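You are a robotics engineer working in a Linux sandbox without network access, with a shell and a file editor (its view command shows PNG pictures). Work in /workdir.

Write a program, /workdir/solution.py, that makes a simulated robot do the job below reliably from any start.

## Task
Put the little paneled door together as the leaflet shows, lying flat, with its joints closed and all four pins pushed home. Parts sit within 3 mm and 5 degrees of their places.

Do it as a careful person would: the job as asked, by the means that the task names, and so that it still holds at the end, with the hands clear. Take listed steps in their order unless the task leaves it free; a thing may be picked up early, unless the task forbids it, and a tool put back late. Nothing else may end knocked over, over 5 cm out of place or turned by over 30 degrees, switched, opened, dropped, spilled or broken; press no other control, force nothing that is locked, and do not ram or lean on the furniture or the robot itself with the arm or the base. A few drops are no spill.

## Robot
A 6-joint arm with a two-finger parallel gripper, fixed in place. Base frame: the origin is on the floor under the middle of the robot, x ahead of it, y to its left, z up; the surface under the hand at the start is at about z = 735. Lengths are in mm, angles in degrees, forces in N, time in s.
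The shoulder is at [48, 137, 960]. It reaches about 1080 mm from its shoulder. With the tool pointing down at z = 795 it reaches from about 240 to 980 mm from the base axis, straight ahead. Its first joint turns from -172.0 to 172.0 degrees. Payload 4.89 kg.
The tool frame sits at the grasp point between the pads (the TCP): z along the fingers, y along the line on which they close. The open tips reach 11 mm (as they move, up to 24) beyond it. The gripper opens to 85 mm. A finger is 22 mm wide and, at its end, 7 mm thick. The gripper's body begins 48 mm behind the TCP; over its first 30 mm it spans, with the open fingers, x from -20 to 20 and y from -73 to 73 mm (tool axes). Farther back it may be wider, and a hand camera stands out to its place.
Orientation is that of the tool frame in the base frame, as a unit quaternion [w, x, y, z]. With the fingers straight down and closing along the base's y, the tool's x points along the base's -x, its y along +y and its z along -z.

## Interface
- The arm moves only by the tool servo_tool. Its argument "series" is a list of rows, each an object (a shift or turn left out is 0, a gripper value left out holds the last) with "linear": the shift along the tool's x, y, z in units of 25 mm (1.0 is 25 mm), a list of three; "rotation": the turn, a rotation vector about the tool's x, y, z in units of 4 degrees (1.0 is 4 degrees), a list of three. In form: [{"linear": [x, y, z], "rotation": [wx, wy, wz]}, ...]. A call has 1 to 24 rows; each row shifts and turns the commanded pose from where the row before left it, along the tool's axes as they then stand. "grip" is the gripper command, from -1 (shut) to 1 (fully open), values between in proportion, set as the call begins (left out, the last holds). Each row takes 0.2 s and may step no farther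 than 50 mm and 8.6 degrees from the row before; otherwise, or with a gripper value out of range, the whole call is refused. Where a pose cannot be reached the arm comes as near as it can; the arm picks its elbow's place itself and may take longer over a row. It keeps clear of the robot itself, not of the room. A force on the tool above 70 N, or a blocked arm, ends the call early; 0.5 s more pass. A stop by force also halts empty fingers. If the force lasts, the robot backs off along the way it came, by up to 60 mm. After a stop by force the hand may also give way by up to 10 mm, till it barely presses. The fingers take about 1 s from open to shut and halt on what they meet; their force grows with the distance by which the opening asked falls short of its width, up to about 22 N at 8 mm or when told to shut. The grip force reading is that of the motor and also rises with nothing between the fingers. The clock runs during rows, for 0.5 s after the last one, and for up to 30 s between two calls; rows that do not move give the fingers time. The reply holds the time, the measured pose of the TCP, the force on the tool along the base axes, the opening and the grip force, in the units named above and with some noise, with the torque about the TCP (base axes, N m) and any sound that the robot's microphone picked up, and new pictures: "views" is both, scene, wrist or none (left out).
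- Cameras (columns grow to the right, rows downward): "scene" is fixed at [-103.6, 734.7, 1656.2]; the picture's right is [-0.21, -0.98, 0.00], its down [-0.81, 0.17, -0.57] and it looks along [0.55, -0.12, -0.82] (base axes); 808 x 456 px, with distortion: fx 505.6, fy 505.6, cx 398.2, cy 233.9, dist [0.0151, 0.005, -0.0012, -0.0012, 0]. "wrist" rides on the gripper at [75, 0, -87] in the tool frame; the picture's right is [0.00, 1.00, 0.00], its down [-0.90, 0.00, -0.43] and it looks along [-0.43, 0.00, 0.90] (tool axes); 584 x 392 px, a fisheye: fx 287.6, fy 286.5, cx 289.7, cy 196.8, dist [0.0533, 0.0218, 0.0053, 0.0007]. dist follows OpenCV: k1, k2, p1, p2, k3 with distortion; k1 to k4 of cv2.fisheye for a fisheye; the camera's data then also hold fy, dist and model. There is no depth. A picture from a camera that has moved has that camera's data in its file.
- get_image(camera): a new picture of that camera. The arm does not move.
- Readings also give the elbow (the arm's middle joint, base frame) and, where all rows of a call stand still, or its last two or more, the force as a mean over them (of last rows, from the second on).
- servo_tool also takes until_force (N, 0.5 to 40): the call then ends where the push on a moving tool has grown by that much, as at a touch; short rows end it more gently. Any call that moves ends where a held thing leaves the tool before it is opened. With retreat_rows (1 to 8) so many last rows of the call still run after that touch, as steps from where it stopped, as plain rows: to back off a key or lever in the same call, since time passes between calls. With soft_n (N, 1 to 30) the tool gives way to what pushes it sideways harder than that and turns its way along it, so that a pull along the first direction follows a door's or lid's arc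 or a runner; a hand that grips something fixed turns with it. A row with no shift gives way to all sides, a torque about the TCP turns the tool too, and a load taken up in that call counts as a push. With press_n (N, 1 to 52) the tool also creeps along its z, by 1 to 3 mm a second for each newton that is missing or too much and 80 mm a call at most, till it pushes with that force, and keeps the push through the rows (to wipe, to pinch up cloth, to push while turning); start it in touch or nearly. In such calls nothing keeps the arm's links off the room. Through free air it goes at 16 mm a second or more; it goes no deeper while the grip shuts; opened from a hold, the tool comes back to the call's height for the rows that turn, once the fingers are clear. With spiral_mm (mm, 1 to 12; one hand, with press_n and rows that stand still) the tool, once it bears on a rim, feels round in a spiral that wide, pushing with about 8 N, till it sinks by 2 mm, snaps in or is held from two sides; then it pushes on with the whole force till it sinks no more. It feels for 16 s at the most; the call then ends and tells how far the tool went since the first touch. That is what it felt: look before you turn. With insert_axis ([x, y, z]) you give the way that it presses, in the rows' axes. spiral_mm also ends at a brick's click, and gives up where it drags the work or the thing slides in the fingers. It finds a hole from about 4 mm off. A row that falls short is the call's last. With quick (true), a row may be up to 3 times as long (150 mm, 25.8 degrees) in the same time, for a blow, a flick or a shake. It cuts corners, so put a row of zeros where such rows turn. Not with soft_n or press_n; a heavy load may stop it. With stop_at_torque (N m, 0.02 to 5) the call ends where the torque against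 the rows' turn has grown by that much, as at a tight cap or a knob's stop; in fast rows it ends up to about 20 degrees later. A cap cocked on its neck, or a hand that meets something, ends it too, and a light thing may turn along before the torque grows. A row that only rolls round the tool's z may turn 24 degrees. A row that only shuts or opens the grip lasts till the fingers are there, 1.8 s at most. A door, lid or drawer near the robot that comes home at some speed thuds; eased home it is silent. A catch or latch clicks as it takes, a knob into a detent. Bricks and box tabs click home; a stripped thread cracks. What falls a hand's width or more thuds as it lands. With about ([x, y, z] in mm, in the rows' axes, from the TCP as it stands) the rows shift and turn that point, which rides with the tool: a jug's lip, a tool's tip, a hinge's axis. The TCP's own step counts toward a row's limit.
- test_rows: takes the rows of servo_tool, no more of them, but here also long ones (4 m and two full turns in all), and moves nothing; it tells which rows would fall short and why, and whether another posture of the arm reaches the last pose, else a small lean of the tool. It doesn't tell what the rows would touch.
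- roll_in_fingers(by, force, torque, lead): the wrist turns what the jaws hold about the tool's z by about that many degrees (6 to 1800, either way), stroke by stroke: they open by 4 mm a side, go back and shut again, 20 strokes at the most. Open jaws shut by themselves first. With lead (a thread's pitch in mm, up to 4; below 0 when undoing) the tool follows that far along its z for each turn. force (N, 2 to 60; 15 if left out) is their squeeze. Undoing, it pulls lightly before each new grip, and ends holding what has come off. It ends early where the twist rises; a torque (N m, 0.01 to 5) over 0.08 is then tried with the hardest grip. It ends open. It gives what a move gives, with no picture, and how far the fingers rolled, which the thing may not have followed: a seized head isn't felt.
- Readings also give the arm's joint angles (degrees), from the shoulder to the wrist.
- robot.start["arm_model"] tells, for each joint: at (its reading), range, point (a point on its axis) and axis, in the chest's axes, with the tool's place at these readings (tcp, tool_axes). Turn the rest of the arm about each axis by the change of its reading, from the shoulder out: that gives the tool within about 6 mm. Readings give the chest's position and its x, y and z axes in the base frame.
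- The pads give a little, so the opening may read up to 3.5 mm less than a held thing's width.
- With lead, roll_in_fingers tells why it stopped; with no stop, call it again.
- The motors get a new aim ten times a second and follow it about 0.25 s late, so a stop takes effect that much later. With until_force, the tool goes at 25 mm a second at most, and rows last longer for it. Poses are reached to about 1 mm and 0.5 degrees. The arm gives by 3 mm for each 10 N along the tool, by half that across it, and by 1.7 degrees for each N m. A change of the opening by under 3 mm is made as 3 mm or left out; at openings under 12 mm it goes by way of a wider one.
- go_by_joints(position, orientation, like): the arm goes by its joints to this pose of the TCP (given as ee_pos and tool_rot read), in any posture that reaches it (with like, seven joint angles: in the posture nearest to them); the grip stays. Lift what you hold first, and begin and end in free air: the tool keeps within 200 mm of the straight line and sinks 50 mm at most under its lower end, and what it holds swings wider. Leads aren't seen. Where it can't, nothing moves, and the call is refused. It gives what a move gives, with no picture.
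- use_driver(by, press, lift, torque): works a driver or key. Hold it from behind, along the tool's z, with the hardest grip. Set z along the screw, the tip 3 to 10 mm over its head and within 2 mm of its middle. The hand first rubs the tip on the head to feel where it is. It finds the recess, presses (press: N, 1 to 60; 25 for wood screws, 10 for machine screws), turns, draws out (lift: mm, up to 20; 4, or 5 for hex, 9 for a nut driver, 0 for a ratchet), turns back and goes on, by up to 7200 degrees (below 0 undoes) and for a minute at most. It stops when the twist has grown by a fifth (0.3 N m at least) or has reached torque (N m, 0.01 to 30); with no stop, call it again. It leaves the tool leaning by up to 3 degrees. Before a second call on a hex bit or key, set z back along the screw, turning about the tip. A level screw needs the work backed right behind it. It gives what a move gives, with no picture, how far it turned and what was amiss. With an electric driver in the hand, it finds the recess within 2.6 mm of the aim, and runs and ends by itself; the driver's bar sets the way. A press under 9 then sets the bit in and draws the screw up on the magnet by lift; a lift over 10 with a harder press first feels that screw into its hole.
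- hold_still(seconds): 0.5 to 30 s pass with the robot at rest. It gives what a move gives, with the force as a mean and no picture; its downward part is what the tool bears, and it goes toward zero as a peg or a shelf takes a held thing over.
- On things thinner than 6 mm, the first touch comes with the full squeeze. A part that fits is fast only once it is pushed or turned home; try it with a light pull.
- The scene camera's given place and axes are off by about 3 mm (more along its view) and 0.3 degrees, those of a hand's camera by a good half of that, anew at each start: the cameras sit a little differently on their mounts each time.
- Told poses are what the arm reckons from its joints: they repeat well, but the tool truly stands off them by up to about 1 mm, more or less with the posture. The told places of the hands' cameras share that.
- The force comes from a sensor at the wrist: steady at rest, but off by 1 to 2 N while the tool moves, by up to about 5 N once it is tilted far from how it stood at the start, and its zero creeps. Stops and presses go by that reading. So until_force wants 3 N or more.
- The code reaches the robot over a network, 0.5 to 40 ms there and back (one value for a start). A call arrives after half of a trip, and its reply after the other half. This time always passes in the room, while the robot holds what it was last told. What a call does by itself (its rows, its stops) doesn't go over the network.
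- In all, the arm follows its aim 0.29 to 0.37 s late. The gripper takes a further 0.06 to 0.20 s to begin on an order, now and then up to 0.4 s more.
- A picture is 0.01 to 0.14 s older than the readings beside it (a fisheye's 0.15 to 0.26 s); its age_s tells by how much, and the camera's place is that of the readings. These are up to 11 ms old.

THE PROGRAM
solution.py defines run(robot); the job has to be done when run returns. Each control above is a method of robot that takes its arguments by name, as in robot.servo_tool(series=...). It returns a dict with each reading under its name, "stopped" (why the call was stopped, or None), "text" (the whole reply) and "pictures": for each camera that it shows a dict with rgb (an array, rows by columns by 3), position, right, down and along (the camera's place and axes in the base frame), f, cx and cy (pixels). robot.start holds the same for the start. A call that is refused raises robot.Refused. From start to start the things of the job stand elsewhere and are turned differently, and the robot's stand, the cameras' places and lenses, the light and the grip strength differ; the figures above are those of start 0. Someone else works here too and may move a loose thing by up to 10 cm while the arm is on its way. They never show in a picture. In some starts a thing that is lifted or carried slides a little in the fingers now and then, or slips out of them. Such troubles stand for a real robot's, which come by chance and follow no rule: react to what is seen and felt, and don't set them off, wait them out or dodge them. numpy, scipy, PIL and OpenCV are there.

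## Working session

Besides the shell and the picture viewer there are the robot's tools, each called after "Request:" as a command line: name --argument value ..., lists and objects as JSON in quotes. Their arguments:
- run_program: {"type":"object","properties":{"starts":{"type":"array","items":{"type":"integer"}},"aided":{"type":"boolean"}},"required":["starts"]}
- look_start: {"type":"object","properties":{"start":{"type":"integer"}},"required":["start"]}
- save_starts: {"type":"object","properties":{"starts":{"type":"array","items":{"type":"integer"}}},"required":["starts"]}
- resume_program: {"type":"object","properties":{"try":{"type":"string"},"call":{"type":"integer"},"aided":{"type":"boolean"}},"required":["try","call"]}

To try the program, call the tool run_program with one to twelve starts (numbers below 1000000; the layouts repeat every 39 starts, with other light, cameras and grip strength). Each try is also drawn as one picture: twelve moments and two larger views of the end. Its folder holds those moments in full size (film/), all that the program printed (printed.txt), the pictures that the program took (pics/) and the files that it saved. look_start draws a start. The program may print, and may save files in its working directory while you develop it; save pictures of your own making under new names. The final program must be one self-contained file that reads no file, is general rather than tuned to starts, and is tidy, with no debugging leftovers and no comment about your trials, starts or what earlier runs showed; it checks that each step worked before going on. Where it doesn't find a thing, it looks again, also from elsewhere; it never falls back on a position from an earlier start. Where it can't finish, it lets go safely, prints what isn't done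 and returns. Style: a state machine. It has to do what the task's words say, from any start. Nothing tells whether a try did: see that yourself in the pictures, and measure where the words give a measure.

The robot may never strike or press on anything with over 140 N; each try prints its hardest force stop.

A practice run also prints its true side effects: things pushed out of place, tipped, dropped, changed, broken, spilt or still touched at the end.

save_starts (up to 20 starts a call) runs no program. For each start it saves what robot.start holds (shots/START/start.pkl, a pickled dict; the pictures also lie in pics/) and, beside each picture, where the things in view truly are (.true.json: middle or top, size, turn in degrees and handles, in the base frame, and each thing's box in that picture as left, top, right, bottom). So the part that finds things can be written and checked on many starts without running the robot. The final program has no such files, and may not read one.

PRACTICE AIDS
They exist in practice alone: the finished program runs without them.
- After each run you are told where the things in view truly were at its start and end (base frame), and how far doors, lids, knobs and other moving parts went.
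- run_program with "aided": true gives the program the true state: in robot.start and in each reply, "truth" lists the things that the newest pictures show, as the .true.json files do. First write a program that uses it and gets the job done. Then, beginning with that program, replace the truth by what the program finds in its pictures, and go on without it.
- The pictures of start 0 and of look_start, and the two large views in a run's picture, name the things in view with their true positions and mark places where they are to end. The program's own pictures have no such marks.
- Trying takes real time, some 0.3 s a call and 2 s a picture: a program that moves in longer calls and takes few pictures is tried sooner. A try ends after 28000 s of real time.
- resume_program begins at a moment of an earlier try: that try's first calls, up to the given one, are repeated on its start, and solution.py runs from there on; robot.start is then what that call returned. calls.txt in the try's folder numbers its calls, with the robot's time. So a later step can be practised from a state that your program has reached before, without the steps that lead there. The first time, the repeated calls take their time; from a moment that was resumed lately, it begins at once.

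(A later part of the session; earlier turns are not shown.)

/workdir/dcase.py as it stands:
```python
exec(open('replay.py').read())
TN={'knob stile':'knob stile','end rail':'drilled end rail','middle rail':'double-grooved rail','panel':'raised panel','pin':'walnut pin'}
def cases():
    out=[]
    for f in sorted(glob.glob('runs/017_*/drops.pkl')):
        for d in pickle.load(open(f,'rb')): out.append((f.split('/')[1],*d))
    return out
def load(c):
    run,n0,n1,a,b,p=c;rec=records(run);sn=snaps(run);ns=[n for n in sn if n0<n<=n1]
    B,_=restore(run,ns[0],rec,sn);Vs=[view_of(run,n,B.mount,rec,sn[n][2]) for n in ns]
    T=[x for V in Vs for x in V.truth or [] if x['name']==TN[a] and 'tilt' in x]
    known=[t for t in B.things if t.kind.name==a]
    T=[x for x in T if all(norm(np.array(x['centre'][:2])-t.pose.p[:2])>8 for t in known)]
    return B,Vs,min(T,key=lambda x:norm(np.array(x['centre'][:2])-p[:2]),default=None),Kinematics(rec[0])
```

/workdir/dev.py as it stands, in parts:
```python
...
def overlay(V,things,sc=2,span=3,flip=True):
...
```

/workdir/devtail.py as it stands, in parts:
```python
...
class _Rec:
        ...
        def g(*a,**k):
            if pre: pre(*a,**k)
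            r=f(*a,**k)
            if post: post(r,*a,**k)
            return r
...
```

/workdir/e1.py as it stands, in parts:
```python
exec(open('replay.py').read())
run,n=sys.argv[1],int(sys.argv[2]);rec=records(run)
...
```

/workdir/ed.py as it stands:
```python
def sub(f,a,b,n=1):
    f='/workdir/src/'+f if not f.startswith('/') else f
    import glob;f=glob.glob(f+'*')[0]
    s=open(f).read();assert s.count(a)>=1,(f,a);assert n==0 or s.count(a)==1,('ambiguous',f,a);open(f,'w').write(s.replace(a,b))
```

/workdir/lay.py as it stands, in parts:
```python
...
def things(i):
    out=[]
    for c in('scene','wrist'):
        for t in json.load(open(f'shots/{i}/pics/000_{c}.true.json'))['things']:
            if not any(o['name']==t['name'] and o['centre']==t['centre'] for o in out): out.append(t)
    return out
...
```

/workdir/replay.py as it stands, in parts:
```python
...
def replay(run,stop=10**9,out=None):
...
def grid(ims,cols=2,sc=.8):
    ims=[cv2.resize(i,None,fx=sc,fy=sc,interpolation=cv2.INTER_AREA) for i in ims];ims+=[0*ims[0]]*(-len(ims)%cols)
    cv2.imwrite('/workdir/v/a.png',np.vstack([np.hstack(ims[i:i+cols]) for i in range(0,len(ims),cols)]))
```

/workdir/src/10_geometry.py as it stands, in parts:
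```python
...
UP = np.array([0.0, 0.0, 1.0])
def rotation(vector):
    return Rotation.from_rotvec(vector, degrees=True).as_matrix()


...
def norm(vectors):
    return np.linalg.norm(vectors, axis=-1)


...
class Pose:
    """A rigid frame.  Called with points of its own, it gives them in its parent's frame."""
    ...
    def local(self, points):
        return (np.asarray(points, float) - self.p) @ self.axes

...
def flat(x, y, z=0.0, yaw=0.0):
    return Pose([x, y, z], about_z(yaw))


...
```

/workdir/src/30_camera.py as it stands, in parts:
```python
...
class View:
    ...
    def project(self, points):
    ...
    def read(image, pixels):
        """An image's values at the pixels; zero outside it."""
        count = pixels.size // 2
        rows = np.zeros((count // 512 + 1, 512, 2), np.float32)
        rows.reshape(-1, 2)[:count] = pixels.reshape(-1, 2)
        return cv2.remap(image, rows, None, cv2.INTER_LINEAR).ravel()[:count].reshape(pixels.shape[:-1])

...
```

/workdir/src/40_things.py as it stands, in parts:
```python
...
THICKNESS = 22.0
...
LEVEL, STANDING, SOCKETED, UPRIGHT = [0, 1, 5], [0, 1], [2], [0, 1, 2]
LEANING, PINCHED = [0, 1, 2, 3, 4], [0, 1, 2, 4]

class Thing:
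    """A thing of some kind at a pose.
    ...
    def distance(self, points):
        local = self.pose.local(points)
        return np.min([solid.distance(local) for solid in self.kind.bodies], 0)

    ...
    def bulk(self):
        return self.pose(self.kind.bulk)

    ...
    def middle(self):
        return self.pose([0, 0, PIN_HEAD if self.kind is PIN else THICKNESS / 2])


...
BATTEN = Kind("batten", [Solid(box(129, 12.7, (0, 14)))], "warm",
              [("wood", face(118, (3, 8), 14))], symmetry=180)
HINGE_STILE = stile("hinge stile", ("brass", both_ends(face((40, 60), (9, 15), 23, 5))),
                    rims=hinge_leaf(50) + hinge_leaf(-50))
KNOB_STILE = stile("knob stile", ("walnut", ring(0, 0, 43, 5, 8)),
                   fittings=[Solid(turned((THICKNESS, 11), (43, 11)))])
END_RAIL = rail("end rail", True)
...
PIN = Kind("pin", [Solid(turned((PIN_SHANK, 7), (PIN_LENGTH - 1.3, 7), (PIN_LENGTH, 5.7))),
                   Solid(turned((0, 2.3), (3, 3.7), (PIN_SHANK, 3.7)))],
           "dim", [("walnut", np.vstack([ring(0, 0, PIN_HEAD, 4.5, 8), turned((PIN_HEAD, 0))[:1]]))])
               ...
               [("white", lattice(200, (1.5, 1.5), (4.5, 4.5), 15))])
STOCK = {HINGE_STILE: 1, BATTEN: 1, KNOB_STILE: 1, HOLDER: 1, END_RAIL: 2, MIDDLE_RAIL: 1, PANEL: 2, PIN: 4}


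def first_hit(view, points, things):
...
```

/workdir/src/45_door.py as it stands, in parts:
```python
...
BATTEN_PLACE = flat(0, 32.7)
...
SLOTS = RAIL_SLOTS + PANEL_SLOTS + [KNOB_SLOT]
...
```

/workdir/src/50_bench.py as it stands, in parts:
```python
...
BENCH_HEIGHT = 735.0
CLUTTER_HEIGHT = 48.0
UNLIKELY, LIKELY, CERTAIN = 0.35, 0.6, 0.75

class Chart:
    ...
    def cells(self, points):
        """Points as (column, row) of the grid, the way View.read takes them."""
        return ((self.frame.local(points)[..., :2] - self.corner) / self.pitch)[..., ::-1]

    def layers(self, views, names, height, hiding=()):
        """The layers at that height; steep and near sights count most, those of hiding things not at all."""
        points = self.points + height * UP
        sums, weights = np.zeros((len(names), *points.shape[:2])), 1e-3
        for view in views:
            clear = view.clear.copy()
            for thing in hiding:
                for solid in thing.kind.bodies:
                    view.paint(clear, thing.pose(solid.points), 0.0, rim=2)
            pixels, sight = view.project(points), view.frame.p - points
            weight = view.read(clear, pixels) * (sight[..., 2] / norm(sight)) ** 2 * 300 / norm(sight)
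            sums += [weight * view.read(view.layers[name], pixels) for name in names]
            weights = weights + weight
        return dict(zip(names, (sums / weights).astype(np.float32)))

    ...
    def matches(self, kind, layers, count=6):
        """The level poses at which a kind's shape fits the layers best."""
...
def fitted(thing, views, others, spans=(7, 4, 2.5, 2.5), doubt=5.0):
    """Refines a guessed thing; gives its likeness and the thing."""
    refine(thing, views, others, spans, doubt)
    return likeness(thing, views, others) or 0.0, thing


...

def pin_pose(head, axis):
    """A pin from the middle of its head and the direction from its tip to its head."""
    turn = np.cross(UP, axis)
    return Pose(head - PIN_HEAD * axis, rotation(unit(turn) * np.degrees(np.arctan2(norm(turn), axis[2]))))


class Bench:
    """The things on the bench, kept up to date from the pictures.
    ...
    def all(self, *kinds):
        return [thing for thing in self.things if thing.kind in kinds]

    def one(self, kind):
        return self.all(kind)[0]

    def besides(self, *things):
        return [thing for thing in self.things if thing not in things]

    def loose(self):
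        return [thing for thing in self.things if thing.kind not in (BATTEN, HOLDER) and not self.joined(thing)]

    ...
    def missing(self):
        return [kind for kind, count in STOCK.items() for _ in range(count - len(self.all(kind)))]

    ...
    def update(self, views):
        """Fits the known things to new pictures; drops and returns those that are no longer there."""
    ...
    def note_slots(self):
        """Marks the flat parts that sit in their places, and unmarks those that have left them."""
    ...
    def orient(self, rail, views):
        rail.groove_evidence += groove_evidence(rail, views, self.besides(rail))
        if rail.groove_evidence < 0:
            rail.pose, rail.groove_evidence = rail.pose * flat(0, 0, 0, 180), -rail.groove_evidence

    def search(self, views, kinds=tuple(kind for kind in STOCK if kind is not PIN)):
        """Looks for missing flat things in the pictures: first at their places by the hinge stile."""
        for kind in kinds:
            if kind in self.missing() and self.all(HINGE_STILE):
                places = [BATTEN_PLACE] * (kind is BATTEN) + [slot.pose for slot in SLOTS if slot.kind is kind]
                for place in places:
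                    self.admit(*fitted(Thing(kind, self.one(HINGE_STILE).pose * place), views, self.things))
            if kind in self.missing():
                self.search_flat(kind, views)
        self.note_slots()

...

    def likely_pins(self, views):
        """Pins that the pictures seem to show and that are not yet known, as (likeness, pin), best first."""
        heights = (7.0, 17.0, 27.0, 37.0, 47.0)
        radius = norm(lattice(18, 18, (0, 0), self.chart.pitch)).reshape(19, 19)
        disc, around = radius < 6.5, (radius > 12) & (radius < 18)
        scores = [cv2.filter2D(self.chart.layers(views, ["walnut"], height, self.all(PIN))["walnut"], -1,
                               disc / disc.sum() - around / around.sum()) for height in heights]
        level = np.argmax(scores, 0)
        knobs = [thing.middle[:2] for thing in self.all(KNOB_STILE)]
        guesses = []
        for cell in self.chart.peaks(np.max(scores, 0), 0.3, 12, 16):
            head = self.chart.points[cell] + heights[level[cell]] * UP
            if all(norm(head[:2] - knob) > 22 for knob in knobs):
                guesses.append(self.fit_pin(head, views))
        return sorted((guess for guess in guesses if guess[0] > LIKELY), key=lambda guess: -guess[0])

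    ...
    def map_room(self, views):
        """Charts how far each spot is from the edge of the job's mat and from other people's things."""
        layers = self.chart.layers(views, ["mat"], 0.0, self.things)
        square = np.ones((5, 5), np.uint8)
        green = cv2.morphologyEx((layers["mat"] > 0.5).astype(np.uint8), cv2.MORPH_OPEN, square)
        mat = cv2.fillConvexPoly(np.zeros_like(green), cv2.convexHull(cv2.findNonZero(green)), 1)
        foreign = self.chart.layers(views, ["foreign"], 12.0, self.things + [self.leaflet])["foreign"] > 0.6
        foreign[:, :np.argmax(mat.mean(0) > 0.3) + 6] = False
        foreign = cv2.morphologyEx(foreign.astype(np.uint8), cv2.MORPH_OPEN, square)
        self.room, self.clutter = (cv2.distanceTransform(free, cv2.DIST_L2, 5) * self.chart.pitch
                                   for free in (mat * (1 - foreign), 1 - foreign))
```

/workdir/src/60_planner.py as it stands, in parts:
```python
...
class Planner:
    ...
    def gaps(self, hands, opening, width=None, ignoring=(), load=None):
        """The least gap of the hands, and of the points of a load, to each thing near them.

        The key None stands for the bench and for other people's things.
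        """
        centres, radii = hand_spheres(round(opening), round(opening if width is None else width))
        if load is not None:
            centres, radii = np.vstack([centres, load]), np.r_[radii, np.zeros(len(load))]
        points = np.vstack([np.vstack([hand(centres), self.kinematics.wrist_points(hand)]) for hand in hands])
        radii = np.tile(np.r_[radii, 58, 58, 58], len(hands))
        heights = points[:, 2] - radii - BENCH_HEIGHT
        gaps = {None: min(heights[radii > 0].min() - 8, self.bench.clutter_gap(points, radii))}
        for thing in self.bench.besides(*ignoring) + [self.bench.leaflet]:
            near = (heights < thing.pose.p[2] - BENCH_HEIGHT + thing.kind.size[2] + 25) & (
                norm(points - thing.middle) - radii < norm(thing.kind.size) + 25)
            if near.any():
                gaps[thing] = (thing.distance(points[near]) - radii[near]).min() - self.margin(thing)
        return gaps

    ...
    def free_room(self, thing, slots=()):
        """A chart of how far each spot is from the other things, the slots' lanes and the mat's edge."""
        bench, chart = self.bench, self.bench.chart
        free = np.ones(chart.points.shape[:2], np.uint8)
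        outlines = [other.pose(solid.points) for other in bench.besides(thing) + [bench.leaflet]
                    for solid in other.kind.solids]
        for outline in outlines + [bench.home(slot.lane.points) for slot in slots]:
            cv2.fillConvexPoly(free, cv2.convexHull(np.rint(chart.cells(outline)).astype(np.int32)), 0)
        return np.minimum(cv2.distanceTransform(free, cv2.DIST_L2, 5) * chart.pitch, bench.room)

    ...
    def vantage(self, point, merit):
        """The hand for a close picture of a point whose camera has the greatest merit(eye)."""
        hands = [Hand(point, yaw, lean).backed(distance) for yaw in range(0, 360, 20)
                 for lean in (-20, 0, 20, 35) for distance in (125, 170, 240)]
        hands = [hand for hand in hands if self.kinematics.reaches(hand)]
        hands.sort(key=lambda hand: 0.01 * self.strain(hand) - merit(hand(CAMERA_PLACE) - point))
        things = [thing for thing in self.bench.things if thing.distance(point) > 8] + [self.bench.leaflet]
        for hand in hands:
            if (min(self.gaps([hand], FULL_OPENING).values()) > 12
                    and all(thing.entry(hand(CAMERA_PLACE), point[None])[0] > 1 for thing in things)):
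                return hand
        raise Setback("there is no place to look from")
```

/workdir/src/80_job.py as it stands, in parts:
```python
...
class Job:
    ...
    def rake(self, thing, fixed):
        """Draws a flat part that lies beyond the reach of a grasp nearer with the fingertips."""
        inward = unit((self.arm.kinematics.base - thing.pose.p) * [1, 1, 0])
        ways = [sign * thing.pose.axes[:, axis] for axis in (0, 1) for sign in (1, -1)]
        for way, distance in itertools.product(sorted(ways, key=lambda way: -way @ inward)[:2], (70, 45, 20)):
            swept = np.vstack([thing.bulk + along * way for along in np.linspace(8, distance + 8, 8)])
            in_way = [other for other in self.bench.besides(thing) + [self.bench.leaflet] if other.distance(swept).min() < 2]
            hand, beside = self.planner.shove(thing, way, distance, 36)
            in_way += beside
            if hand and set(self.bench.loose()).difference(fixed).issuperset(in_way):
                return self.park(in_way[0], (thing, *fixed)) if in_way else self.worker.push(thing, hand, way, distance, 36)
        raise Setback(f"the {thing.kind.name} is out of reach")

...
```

```bash
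cd /workdir; export OMP_NUM_THREADS=1 OPENBLAS_NUM_THREADS=1
cp -r src src_bak_018; cat droptail.py; cat > e2.py <<'E'
exec(open('replay.py').read())
adm=Bench.admit
def admit(s,score,t):
    r=adm(s,score,t)
    if score>.5 and t.kind is not PIN: LOG.append(f"{t.kind.name[:3]}{score:.2f}{'' if r else 'x'}{'' if s.mount is None else 'm'}"+(str(np.round(s.home.local(t.pose.p)[:2])) if score<.88 and s.home else ''))
    return r
Bench.admit=admit
for run in sys.argv[1:]:
    LOG=[];J=replay(run,19);print(run,*LOG,flush=True)
E
python3 e2.py 018_start2 018_start3 018_start4 018_start5 018_start13 018_start14 016_start6 016_start22 016_start37
```

```text
def run(robot):
    R=_Rec(robot);J=Job(R);_trace(J,R,open('trace.txt','w'));W,B,P=J.worker,J.bench,J.planner
    J.locate();J.survey();rng=np.random.default_rng(int(abs(B.things[3].pose.p[0])*10));used=set();out=[]
    if rng.random()<.5:
        st=State.HINGE_STILE
        while st is not State.HINGE_PINS: st=J.handlers[st]()
    for k in range(40):
        if len(out)==4: break
        pool=[t for t in B.loose() if t not in used and (t.kind is PIN)==(len(out)==3) and not t.socket]
        under=[t for t in B.things if t not in used and t.kind is not PIN and norm(t.pose.p[:2])<850 and t.kind is not BATTEN]
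        if not pool: continue
        a=pool[rng.integers(len(pool))];b=under[rng.integers(len(under))]
        if a is b: continue
        d=b.kind.size[:2]+(0 if a.kind is PIN else 15)
        p=b.pose([*rng.uniform(-d,d),0]);tg=[Target(flat(*p[:2],BENCH_HEIGHT+56,rng.uniform(0,360)))]
        gs=[g for g in P.grasps(a) if not g.blockers and abs(g.hand.lean)<10]
        if not gs or B.home.local(p)[1]>10: continue
        g=gs[0];rel=[h for h in g.releases(tg[0]) if J.arm.kinematics.reaches(h) and min(P.gaps([h],60,None,[a],g.held(a.kind.bulk)).values())>5]
        if not rel: continue
        try:
            if not W.take(g): continue
            W.lift();W.travel(rel[0])
        except Setback as e: J.log('lost',e)
        if not W.grasp: continue
        J.arm.grip(85);W.grasp=None;B.things.remove(a);used|={a,b};W.go(J.arm.aim.shifted(60*UP))
        n0=R.n
        for hand in filter(None,(J.camera_at(B.home,*pl) for pl in SURVEY+WIDER_SURVEY)):
            W.travel(hand);W.view()
        out.append((n0,R.n,a.kind.name,b.kind.name,p));J.log('DROP',out[-1]);_pickle.dump(out,open('drops.pkl','wb'))
018_start2 hin0.80 bat1.00 kno0.99 pin0.98 end0.98 end0.90 mid0.92 pan0.86[-337.  -16.] pan0.90
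018_start3 hin0.78 bat1.00 kno1.00 pin1.00 end1.00 end1.00 mid1.00 pan1.00 pan1.00
018_start4 hin0.80 bat0.96 kno1.00 pin0.90 end0.98 end0.82[246. -41.] mid0.84[183. -66.] pan0.81[-320. -253.] pan1.00
018_start5 hin0.77 bat1.00 kno0.98 pin1.00 end0.97 end0.99 mid0.95 pan0.99 pan0.94
018_start13 hin0.80 bat1.00 kno1.00 pin1.00 end0.99 end0.99 mid0.59x[ -2. -76.] mid0.99 pan0.99 pan1.00
018_start14 hin0.81 bat1.00 kno1.00 pin1.00 end1.00 end1.00 mid1.00 pan1.00 pan0.60[143. 223.]
016_start6 hin0.80 bat1.00 kno1.00 pin1.00 end1.00 end1.00 mid1.00 pan0.99 pan1.00
016_start22 hin0.82 bat1.00 kno0.76[ -34. -131.] pin0.72[-215. -223.] end0.79[-256.  -99.] end0.73[209.  -2.] mid0.98 pan1.00 pan0.92
016_start37 hin0.81 bat1.00 kno1.00 pin0.97 end1.00 end0.99 mid1.00 pan0.99 pan1.00
```

```bash
cd /workdir; export OMP_NUM_THREADS=1 OPENBLAS_NUM_THREADS=1; cat > e3.py <<'E'
exec(open('ed.py').read())
sub('50','''        """The layers at that height; steep and near sights count most, those of hiding things not at all."""
        points = self.points + height * UP
        sums, weights = np.zeros((len(names), *points.shape[:2])), 1e-3''','''        """The layers at that height; steep and near sights count most, those of hiding things not at all.

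        Spots that no picture shows get the value unseen.
        """
        points = self.points + height * UP
        sums, weights = np.full((len(names), *points.shape[:2]), 1e-3 * unseen), 1e-3''')
sub('50','def layers(self, views, names, height, hiding=()):','def layers(self, views, names, height, hiding=(), unseen=0.0):')
E
python3 e3.py; cat > d2.py <<'E'
exec(open('dcase.py').read())
PERCHED=[0,1,2,3,4,5]
def perched(self,kind,views):
    names=list({name for name,_ in kind.marks});out=[]
    for height,rests in ((32,[(22,(s*a,s*b,0)) for s in (20,-20) for a,b in ((1,0),(0,0.7))]),(46,[(35,(0,0,0))])):
        layers=self.chart.layers(views,names,height,self.things+[self.leaflet],0.5)
        IM.append(np.uint8(255*layers[kind.marks[0][0]]).T[::-1].copy())
        for pose in self.chart.matches(kind,layers,4):
            c=self.chart.cells(pose.p);cv2.circle(IM[-1],(int(c[1]),IM[-1].shape[0]-int(c[0])),3,0,-1)
            for z,turn in rests:
                guess=pose*Pose([0,0,z],rotation(turn))*flat(0,0,-THICKNESS/2)
                out.append(fitted(Thing(kind,guess,PERCHED),views,self.things,(12,9,6,4,2.5,2.5),12.0))
    return sorted(out,key=lambda q:-q[0])
C=cases();IM=[]
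for i in [int(a) for a in sys.argv[1:]]:
    c=C[i];B,Vs,t,_=load(c);Vs=Vs[:7];kind={k.name:k for k in STOCK}[c[3]]
    gone=B.update(Vs);low=[(x.kind.name,round(float(x.likeness),2)) for x in B.things+gone if x.likeness is not None and x.likeness<.85]
    d=lambda s,x:f"{s:.2f}/t{x.pose.tilt:.0f}/e{norm(x.pose([0,0,21.5 if kind is KNOB_STILE else 11])-t['centre']):.0f}"
    t0=time.time();P=perched(B,kind,Vs)
    cc=B.chart.cells(np.array(t['centre']));[cv2.circle(im,(int(cc[1]),im.shape[0]-int(cc[0])),8,128,1) for im in IM[-2:]]
    print(i,c[3],'on',c[4],'tilt',t['tilt'],'z',t['centre'][2]-735,'gone',[g.kind.name for g in gone],low,'perched',[d(*p) for p in P[:4]],'%.0fs'%(time.time()-t0),flush=True)
grid(IM,4,.8)
E
python3 d2.py 0 1 2 7 12 13 14 15
```

```text
0 panel on pin holder tilt 0 z 41.0 gone [] [('pin holder', 0.42), ('pin', 0.84)] perched ['0.97/t2/e181', '0.97/t2/e181', '0.97/t2/e181', '0.97/t2/e181'] 4s
1 panel on end rail tilt 22 z 25.0 gone [] [('pin holder', 0.42), ('end rail', 0.79)] perched ['0.96/t1/e339', '0.96/t1/e339', '0.91/t22/e2', '0.91/t25/e2'] 4s
2 knob stile on hinge stile tilt 0 z 43.0 gone [] [('hinge stile', 0.67), ('pin holder', 0.47), ('end rail', 0.73), ('middle rail', 0.8)] perched ['0.99/t1/e1', '0.27/t7/e439', '0.24/t15/e455', '0.23/t19/e456'] 4s
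7 end rail on panel tilt 17 z 23.0 gone [] [] perched ['1.00/t1/e294', '1.00/t1/e294', '1.00/t1/e294', '1.00/t1/e294'] 5s
12 end rail on pin holder tilt 0 z 41.0 gone [] [('pin holder', 0.59)] perched ['1.00/t0/e2', '1.00/t0/e159', '1.00/t1/e159', '0.92/t15/e158'] 5s
13 knob stile on middle rail tilt 22 z 27.0 gone [] [('pin holder', 0.58)] perched ['0.88/t21/e2', '0.87/t20/e2', '0.83/t21/e2', '0.83/t21/e2'] 5s
14 panel on pin holder tilt 31 z 31.0 gone [] [('pin', 0.71), ('pin', 0.76)] perched ['0.95/t1/e431', '0.94/t1/e431', '0.94/t1/e431', '0.94/t1/e431'] 3s
15 panel on knob stile tilt 25 z 26.0 gone [] [('knob stile', 0.7), ('pin', 0.72), ('pin', 0.74)] perched ['0.99/t21/e3', '0.98/t24/e2', '0.98/t24/e2', '0.98/t24/e2'] 3s
```

View /workdir/v/a.png

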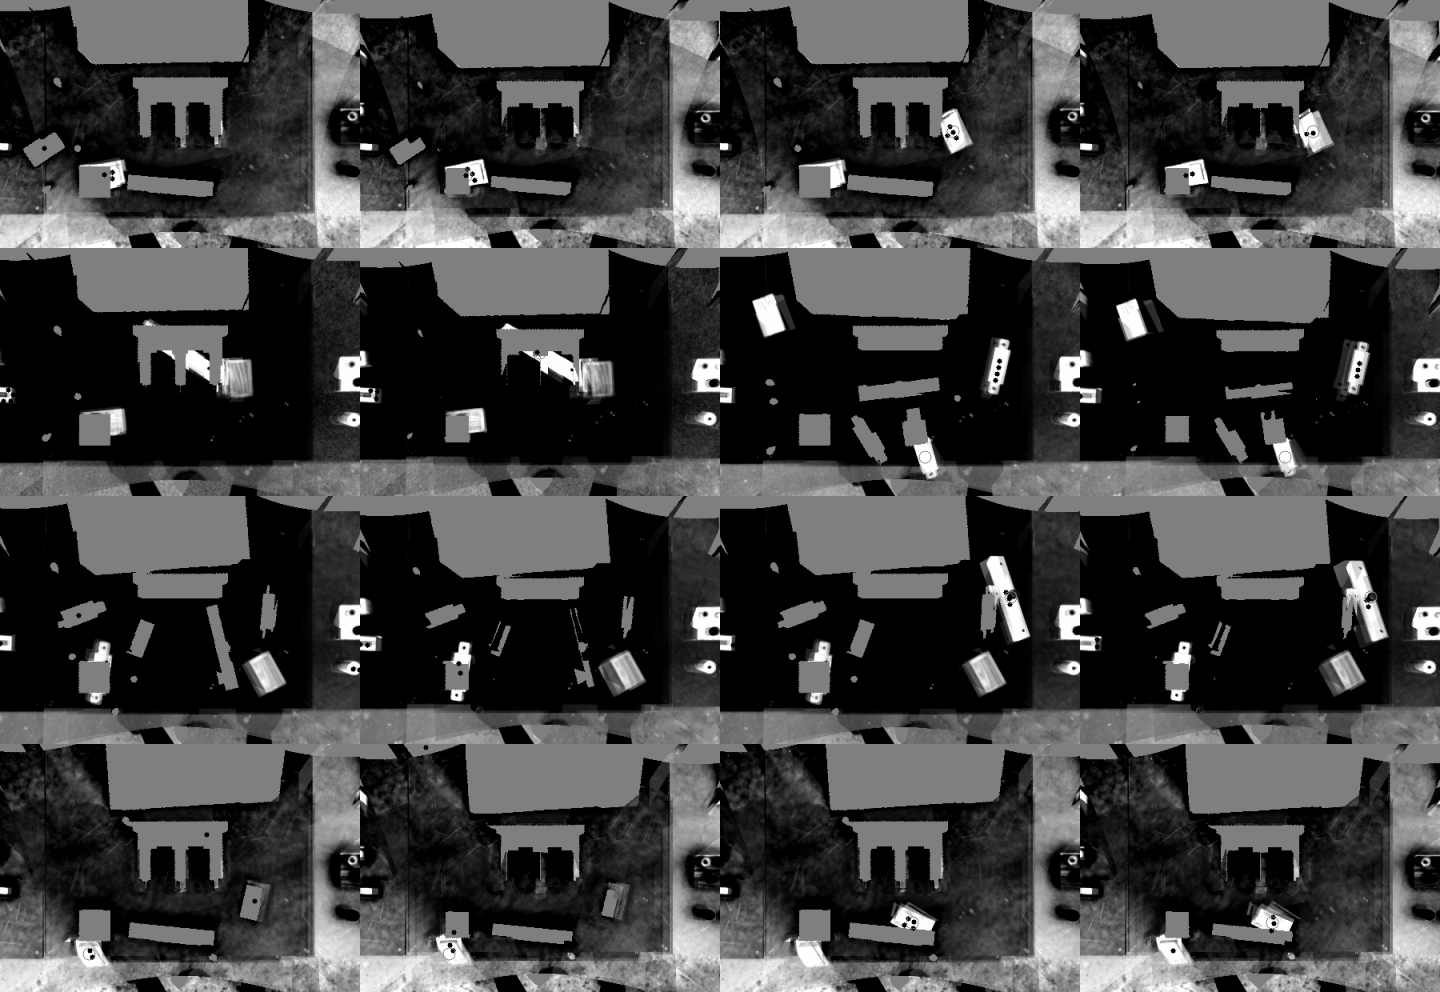

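```bash
cd /workdir; export OMP_NUM_THREADS=1 OPENBLAS_NUM_THREADS=1; cat > e3.py <<'E'
exec(open('ed.py').read())
sub('40','LEANING, PINCHED = [0, 1, 2, 3, 4], [0, 1, 2, 4]','LEANING, PINCHED, PERCHED = [0, 1, 2, 3, 4], [0, 1, 2, 4], [0, 1, 2, 3, 4, 5]')
sub('50','UNLIKELY, LIKELY, CERTAIN = 0.35, 0.6, 0.75','UNLIKELY, LIKELY, CERTAIN, PLAIN = 0.35, 0.6, 0.75, 0.86')
s=open('src/50_bench.py').read()
a=s.index('    def search(self');b=s.index('    def likely_pins')
s=s[:a]+'''    def search(self, views, least, kinds=FLAT_KINDS):
        """Takes up the missing flat things that have that likeness, looking first at their places in the door."""
        for kind, guesses in itertools.product(kinds, (self.joined_parts, self.level_parts)):
            for score, thing in ranked(guesses(kind, views), least) if kind in self.missing() else ():
                if self.admit(score, thing) and kind is END_RAIL and guesses == self.level_parts:
                    self.orient(thing, views)
        self.note_slots()

    def has_room_for(self, thing):
        """Whether such a thing is still missing, and would not be inside another one."""
        return thing.kind in self.missing() and not any(
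            other.distance(thing.middle) < 5 * (other.kind is thing.kind) or thing.distance(other.middle) < 0
            for other in self.obstacles())

    def admit(self, score, thing):
        if not self.has_room_for(thing):
            return False
        self.things.append(thing)
        thing.likeness = score
        return True

    def joined_parts(self, kind, views):
        places = [BATTEN_PLACE] * (kind is BATTEN) + [slot.pose for slot in SLOTS if slot.kind is kind]
        return [fitted(Thing(kind, stile.pose * place), views, self.things)
                for stile in self.all(HINGE_STILE) for place in places]

    def shapes(self, kind, views, height, unseen):
        """The level poses at which the pictures show a kind's shape at that height, outside the known things."""
        layers = self.chart.layers(views, list({name for name, _ in kind.marks}), height, self.obstacles(), unseen)
        turns = (0, 180) if kind is KNOB_STILE else (0,)
        return [pose * flat(0, 0, 0, turn) for pose in self.chart.matches(kind, layers) for turn in turns]

    def level_parts(self, kind, views):
        return [fitted(Thing(kind, pose), views, self.things)
                for pose in self.shapes(kind, views, min(kind.size[2], THICKNESS), 0.0)]

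    def perched_parts(self, kind, views):
        """Guesses at a part that rests on other things, aslant or flat."""
        slants = [Pose([0, 0, 23], rotation(turn)) for turn in ([22, 0, 0], [-22, 0, 0], [0, 16, 0], [0, -16, 0])]
        rests = {33: slants + [flat(0, 0, 18)], 48: [flat(0, 0, 33), flat(0, 0, 41)]}
        return [self.fit_part(kind, pose * rest * flat(0, 0, -THICKNESS / 2), views)
                for height in rests for pose in self.shapes(kind, views, height, 0.5) for rest in rests[height]]

    def fit_part(self, kind, pose, views):
        """Fits a flat part freely, and lays it on the bench if that is where it comes out."""
        score, part = fitted(Thing(kind, pose, PERCHED), views, self.things, (12, 9, 6, 4, 2.5, 2.5), 12.0)
        if part.pose.tilt < 3 and part.pose.p[2] < BENCH_HEIGHT + 3:
            return fitted(Thing(kind, flat(*part.pose.p[:2], BENCH_HEIGHT, part.pose.yaw)), views, self.things)
        return score * (part.bulk[:, 2].min() > BENCH_HEIGHT - 5), part

'''+s[b:]
open('src/50_bench.py','w').write(s)
sub('50','''def pin_pose(''','''def ranked(scored, least):
    return sorted((pair for pair in scored if pair[0] >= least), key=lambda pair: -pair[0])


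def pin_pose(''')
sub('50','return sorted((guess for guess in guesses if guess[0] > LIKELY), key=lambda guess: -guess[0])','return ranked(guesses, LIKELY)')
sub('50','''    def loose(self):''','''    def obstacles(self, *ignoring):
        return self.besides(*ignoring) + [self.leaflet] * (self.leaflet is not None)

    def loose(self):''')
sub('50','self.things + [self.leaflet])["foreign"]','self.obstacles())["foreign"]')
sub('60','self.bench.besides(*ignoring) + [self.bench.leaflet]','self.bench.obstacles(*ignoring)')
sub('60','bench.besides(thing) + [bench.leaflet]\n                    for solid','bench.obstacles(thing) for solid')
sub('60','[thing for thing in self.bench.things if thing.distance(point) > 8] + [self.bench.leaflet]','[thing for thing in self.bench.obstacles() if thing.distance(point) > 8]')
sub('80','self.bench.besides(thing) + [self.bench.leaflet]','self.bench.obstacles(thing)')
sub('40','''PANEL: 2, PIN: 4}
''','''PANEL: 2, PIN: 4}
FLAT_KINDS = [kind for kind in STOCK if kind is not PIN]
''')
E
python3 e3.py; cat > d2.py <<'E'
exec(open('dcase.py').read())
C=cases();IM=[];done={}
for i in [int(a) for a in sys.argv[1:]]:
    c=C[i];B,Vs,t,_=load(c);Vs=Vs[:7];kind={k.name:k for k in STOCK}[c[3]]
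    gone=B.update(Vs);B.search(Vs,PLAIN)
    d=lambda s,x:f"{s:.2f}/t{x.pose.tilt:.0f}/z{x.middle[2]-735:.0f}/e{norm(x.pose([0,0,21.5 if kind is KNOB_STILE else 11])-t['centre']):.0f}"
    t0=time.time();P=[p for p in ranked(B.level_parts(kind,Vs)+B.perched_parts(kind,Vs),.3) if B.has_room_for(p[1])]
    print(i,c[3],'on',c[4],'tilt',t['tilt'],'z',t['centre'][2]-735,[k.name for k in B.missing()],[d(*p) for p in P[:6]],'%.0fs'%(time.time()-t0),flush=True)
    P and IM.append(overlay(min(Vs,key=lambda V:norm(V.project(P[0][1].middle)-[290,150])),[P[0][1]]+B.things))
grid(IM,3,.45)
E
python3 d2.py 0 1 2 7 12 13 14 15
```

```text
0 panel on pin holder tilt 0 z 41.0 ['panel'] ['0.98/t1/z41/e1', '0.97/t1/z41/e1', '0.96/t1/z41/e1', '0.95/t1/z41/e1', '0.95/t2/z40/e2', '0.95/t1/z41/e1'] 8s
1 panel on end rail tilt 22 z 25.0 ['panel', 'panel'] ['0.98/t0/z41/e339', '0.97/t1/z41/e339', '0.97/t1/z40/e339', '0.97/t1/z40/e339', '0.96/t1/z40/e339', '0.96/t1/z40/e339'] 8s
2 knob stile on hinge stile tilt 0 z 43.0 ['knob stile', 'panel'] ['1.00/t2/z33/e2', '1.00/t0/z33/e1'] 18s
7 end rail on panel tilt 17 z 23.0 ['end rail'] ['0.99/t17/z23/e1', '0.99/t17/z23/e1', '0.99/t17/z23/e1', '0.99/t16/z23/e1', '0.60/t26/z23/e2', '0.52/t4/z28/e5'] 14s
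12 end rail on pin holder tilt 0 z 41.0 ['end rail'] ['1.00/t0/z41/e2', '1.00/t0/z41/e2'] 12s
13 knob stile on middle rail tilt 22 z 27.0 ['knob stile', 'end rail'] ['0.84/t19/z17/e2', '0.83/t21/z18/e2', '0.83/t21/z18/e2', '0.83/t21/z18/e2', '0.83/t21/z18/e2', '0.82/t21/z18/e2'] 17s
14 panel on pin holder tilt 31 z 31.0 ['panel'] ['0.74/t26/z31/e5', '0.71/t31/z29/e3', '0.39/t16/z27/e12', '0.34/t22/z31/e10', '0.31/t15/z27/e10'] 8s
15 panel on knob stile tilt 25 z 26.0 ['panel', 'panel'] ['0.98/t24/z25/e2', '0.98/t24/z25/e2', '0.98/t24/z25/e2', '0.98/t24/z25/e2', '0.98/t24/z25/e2', '0.98/t25/z25/e2'] 8s
```

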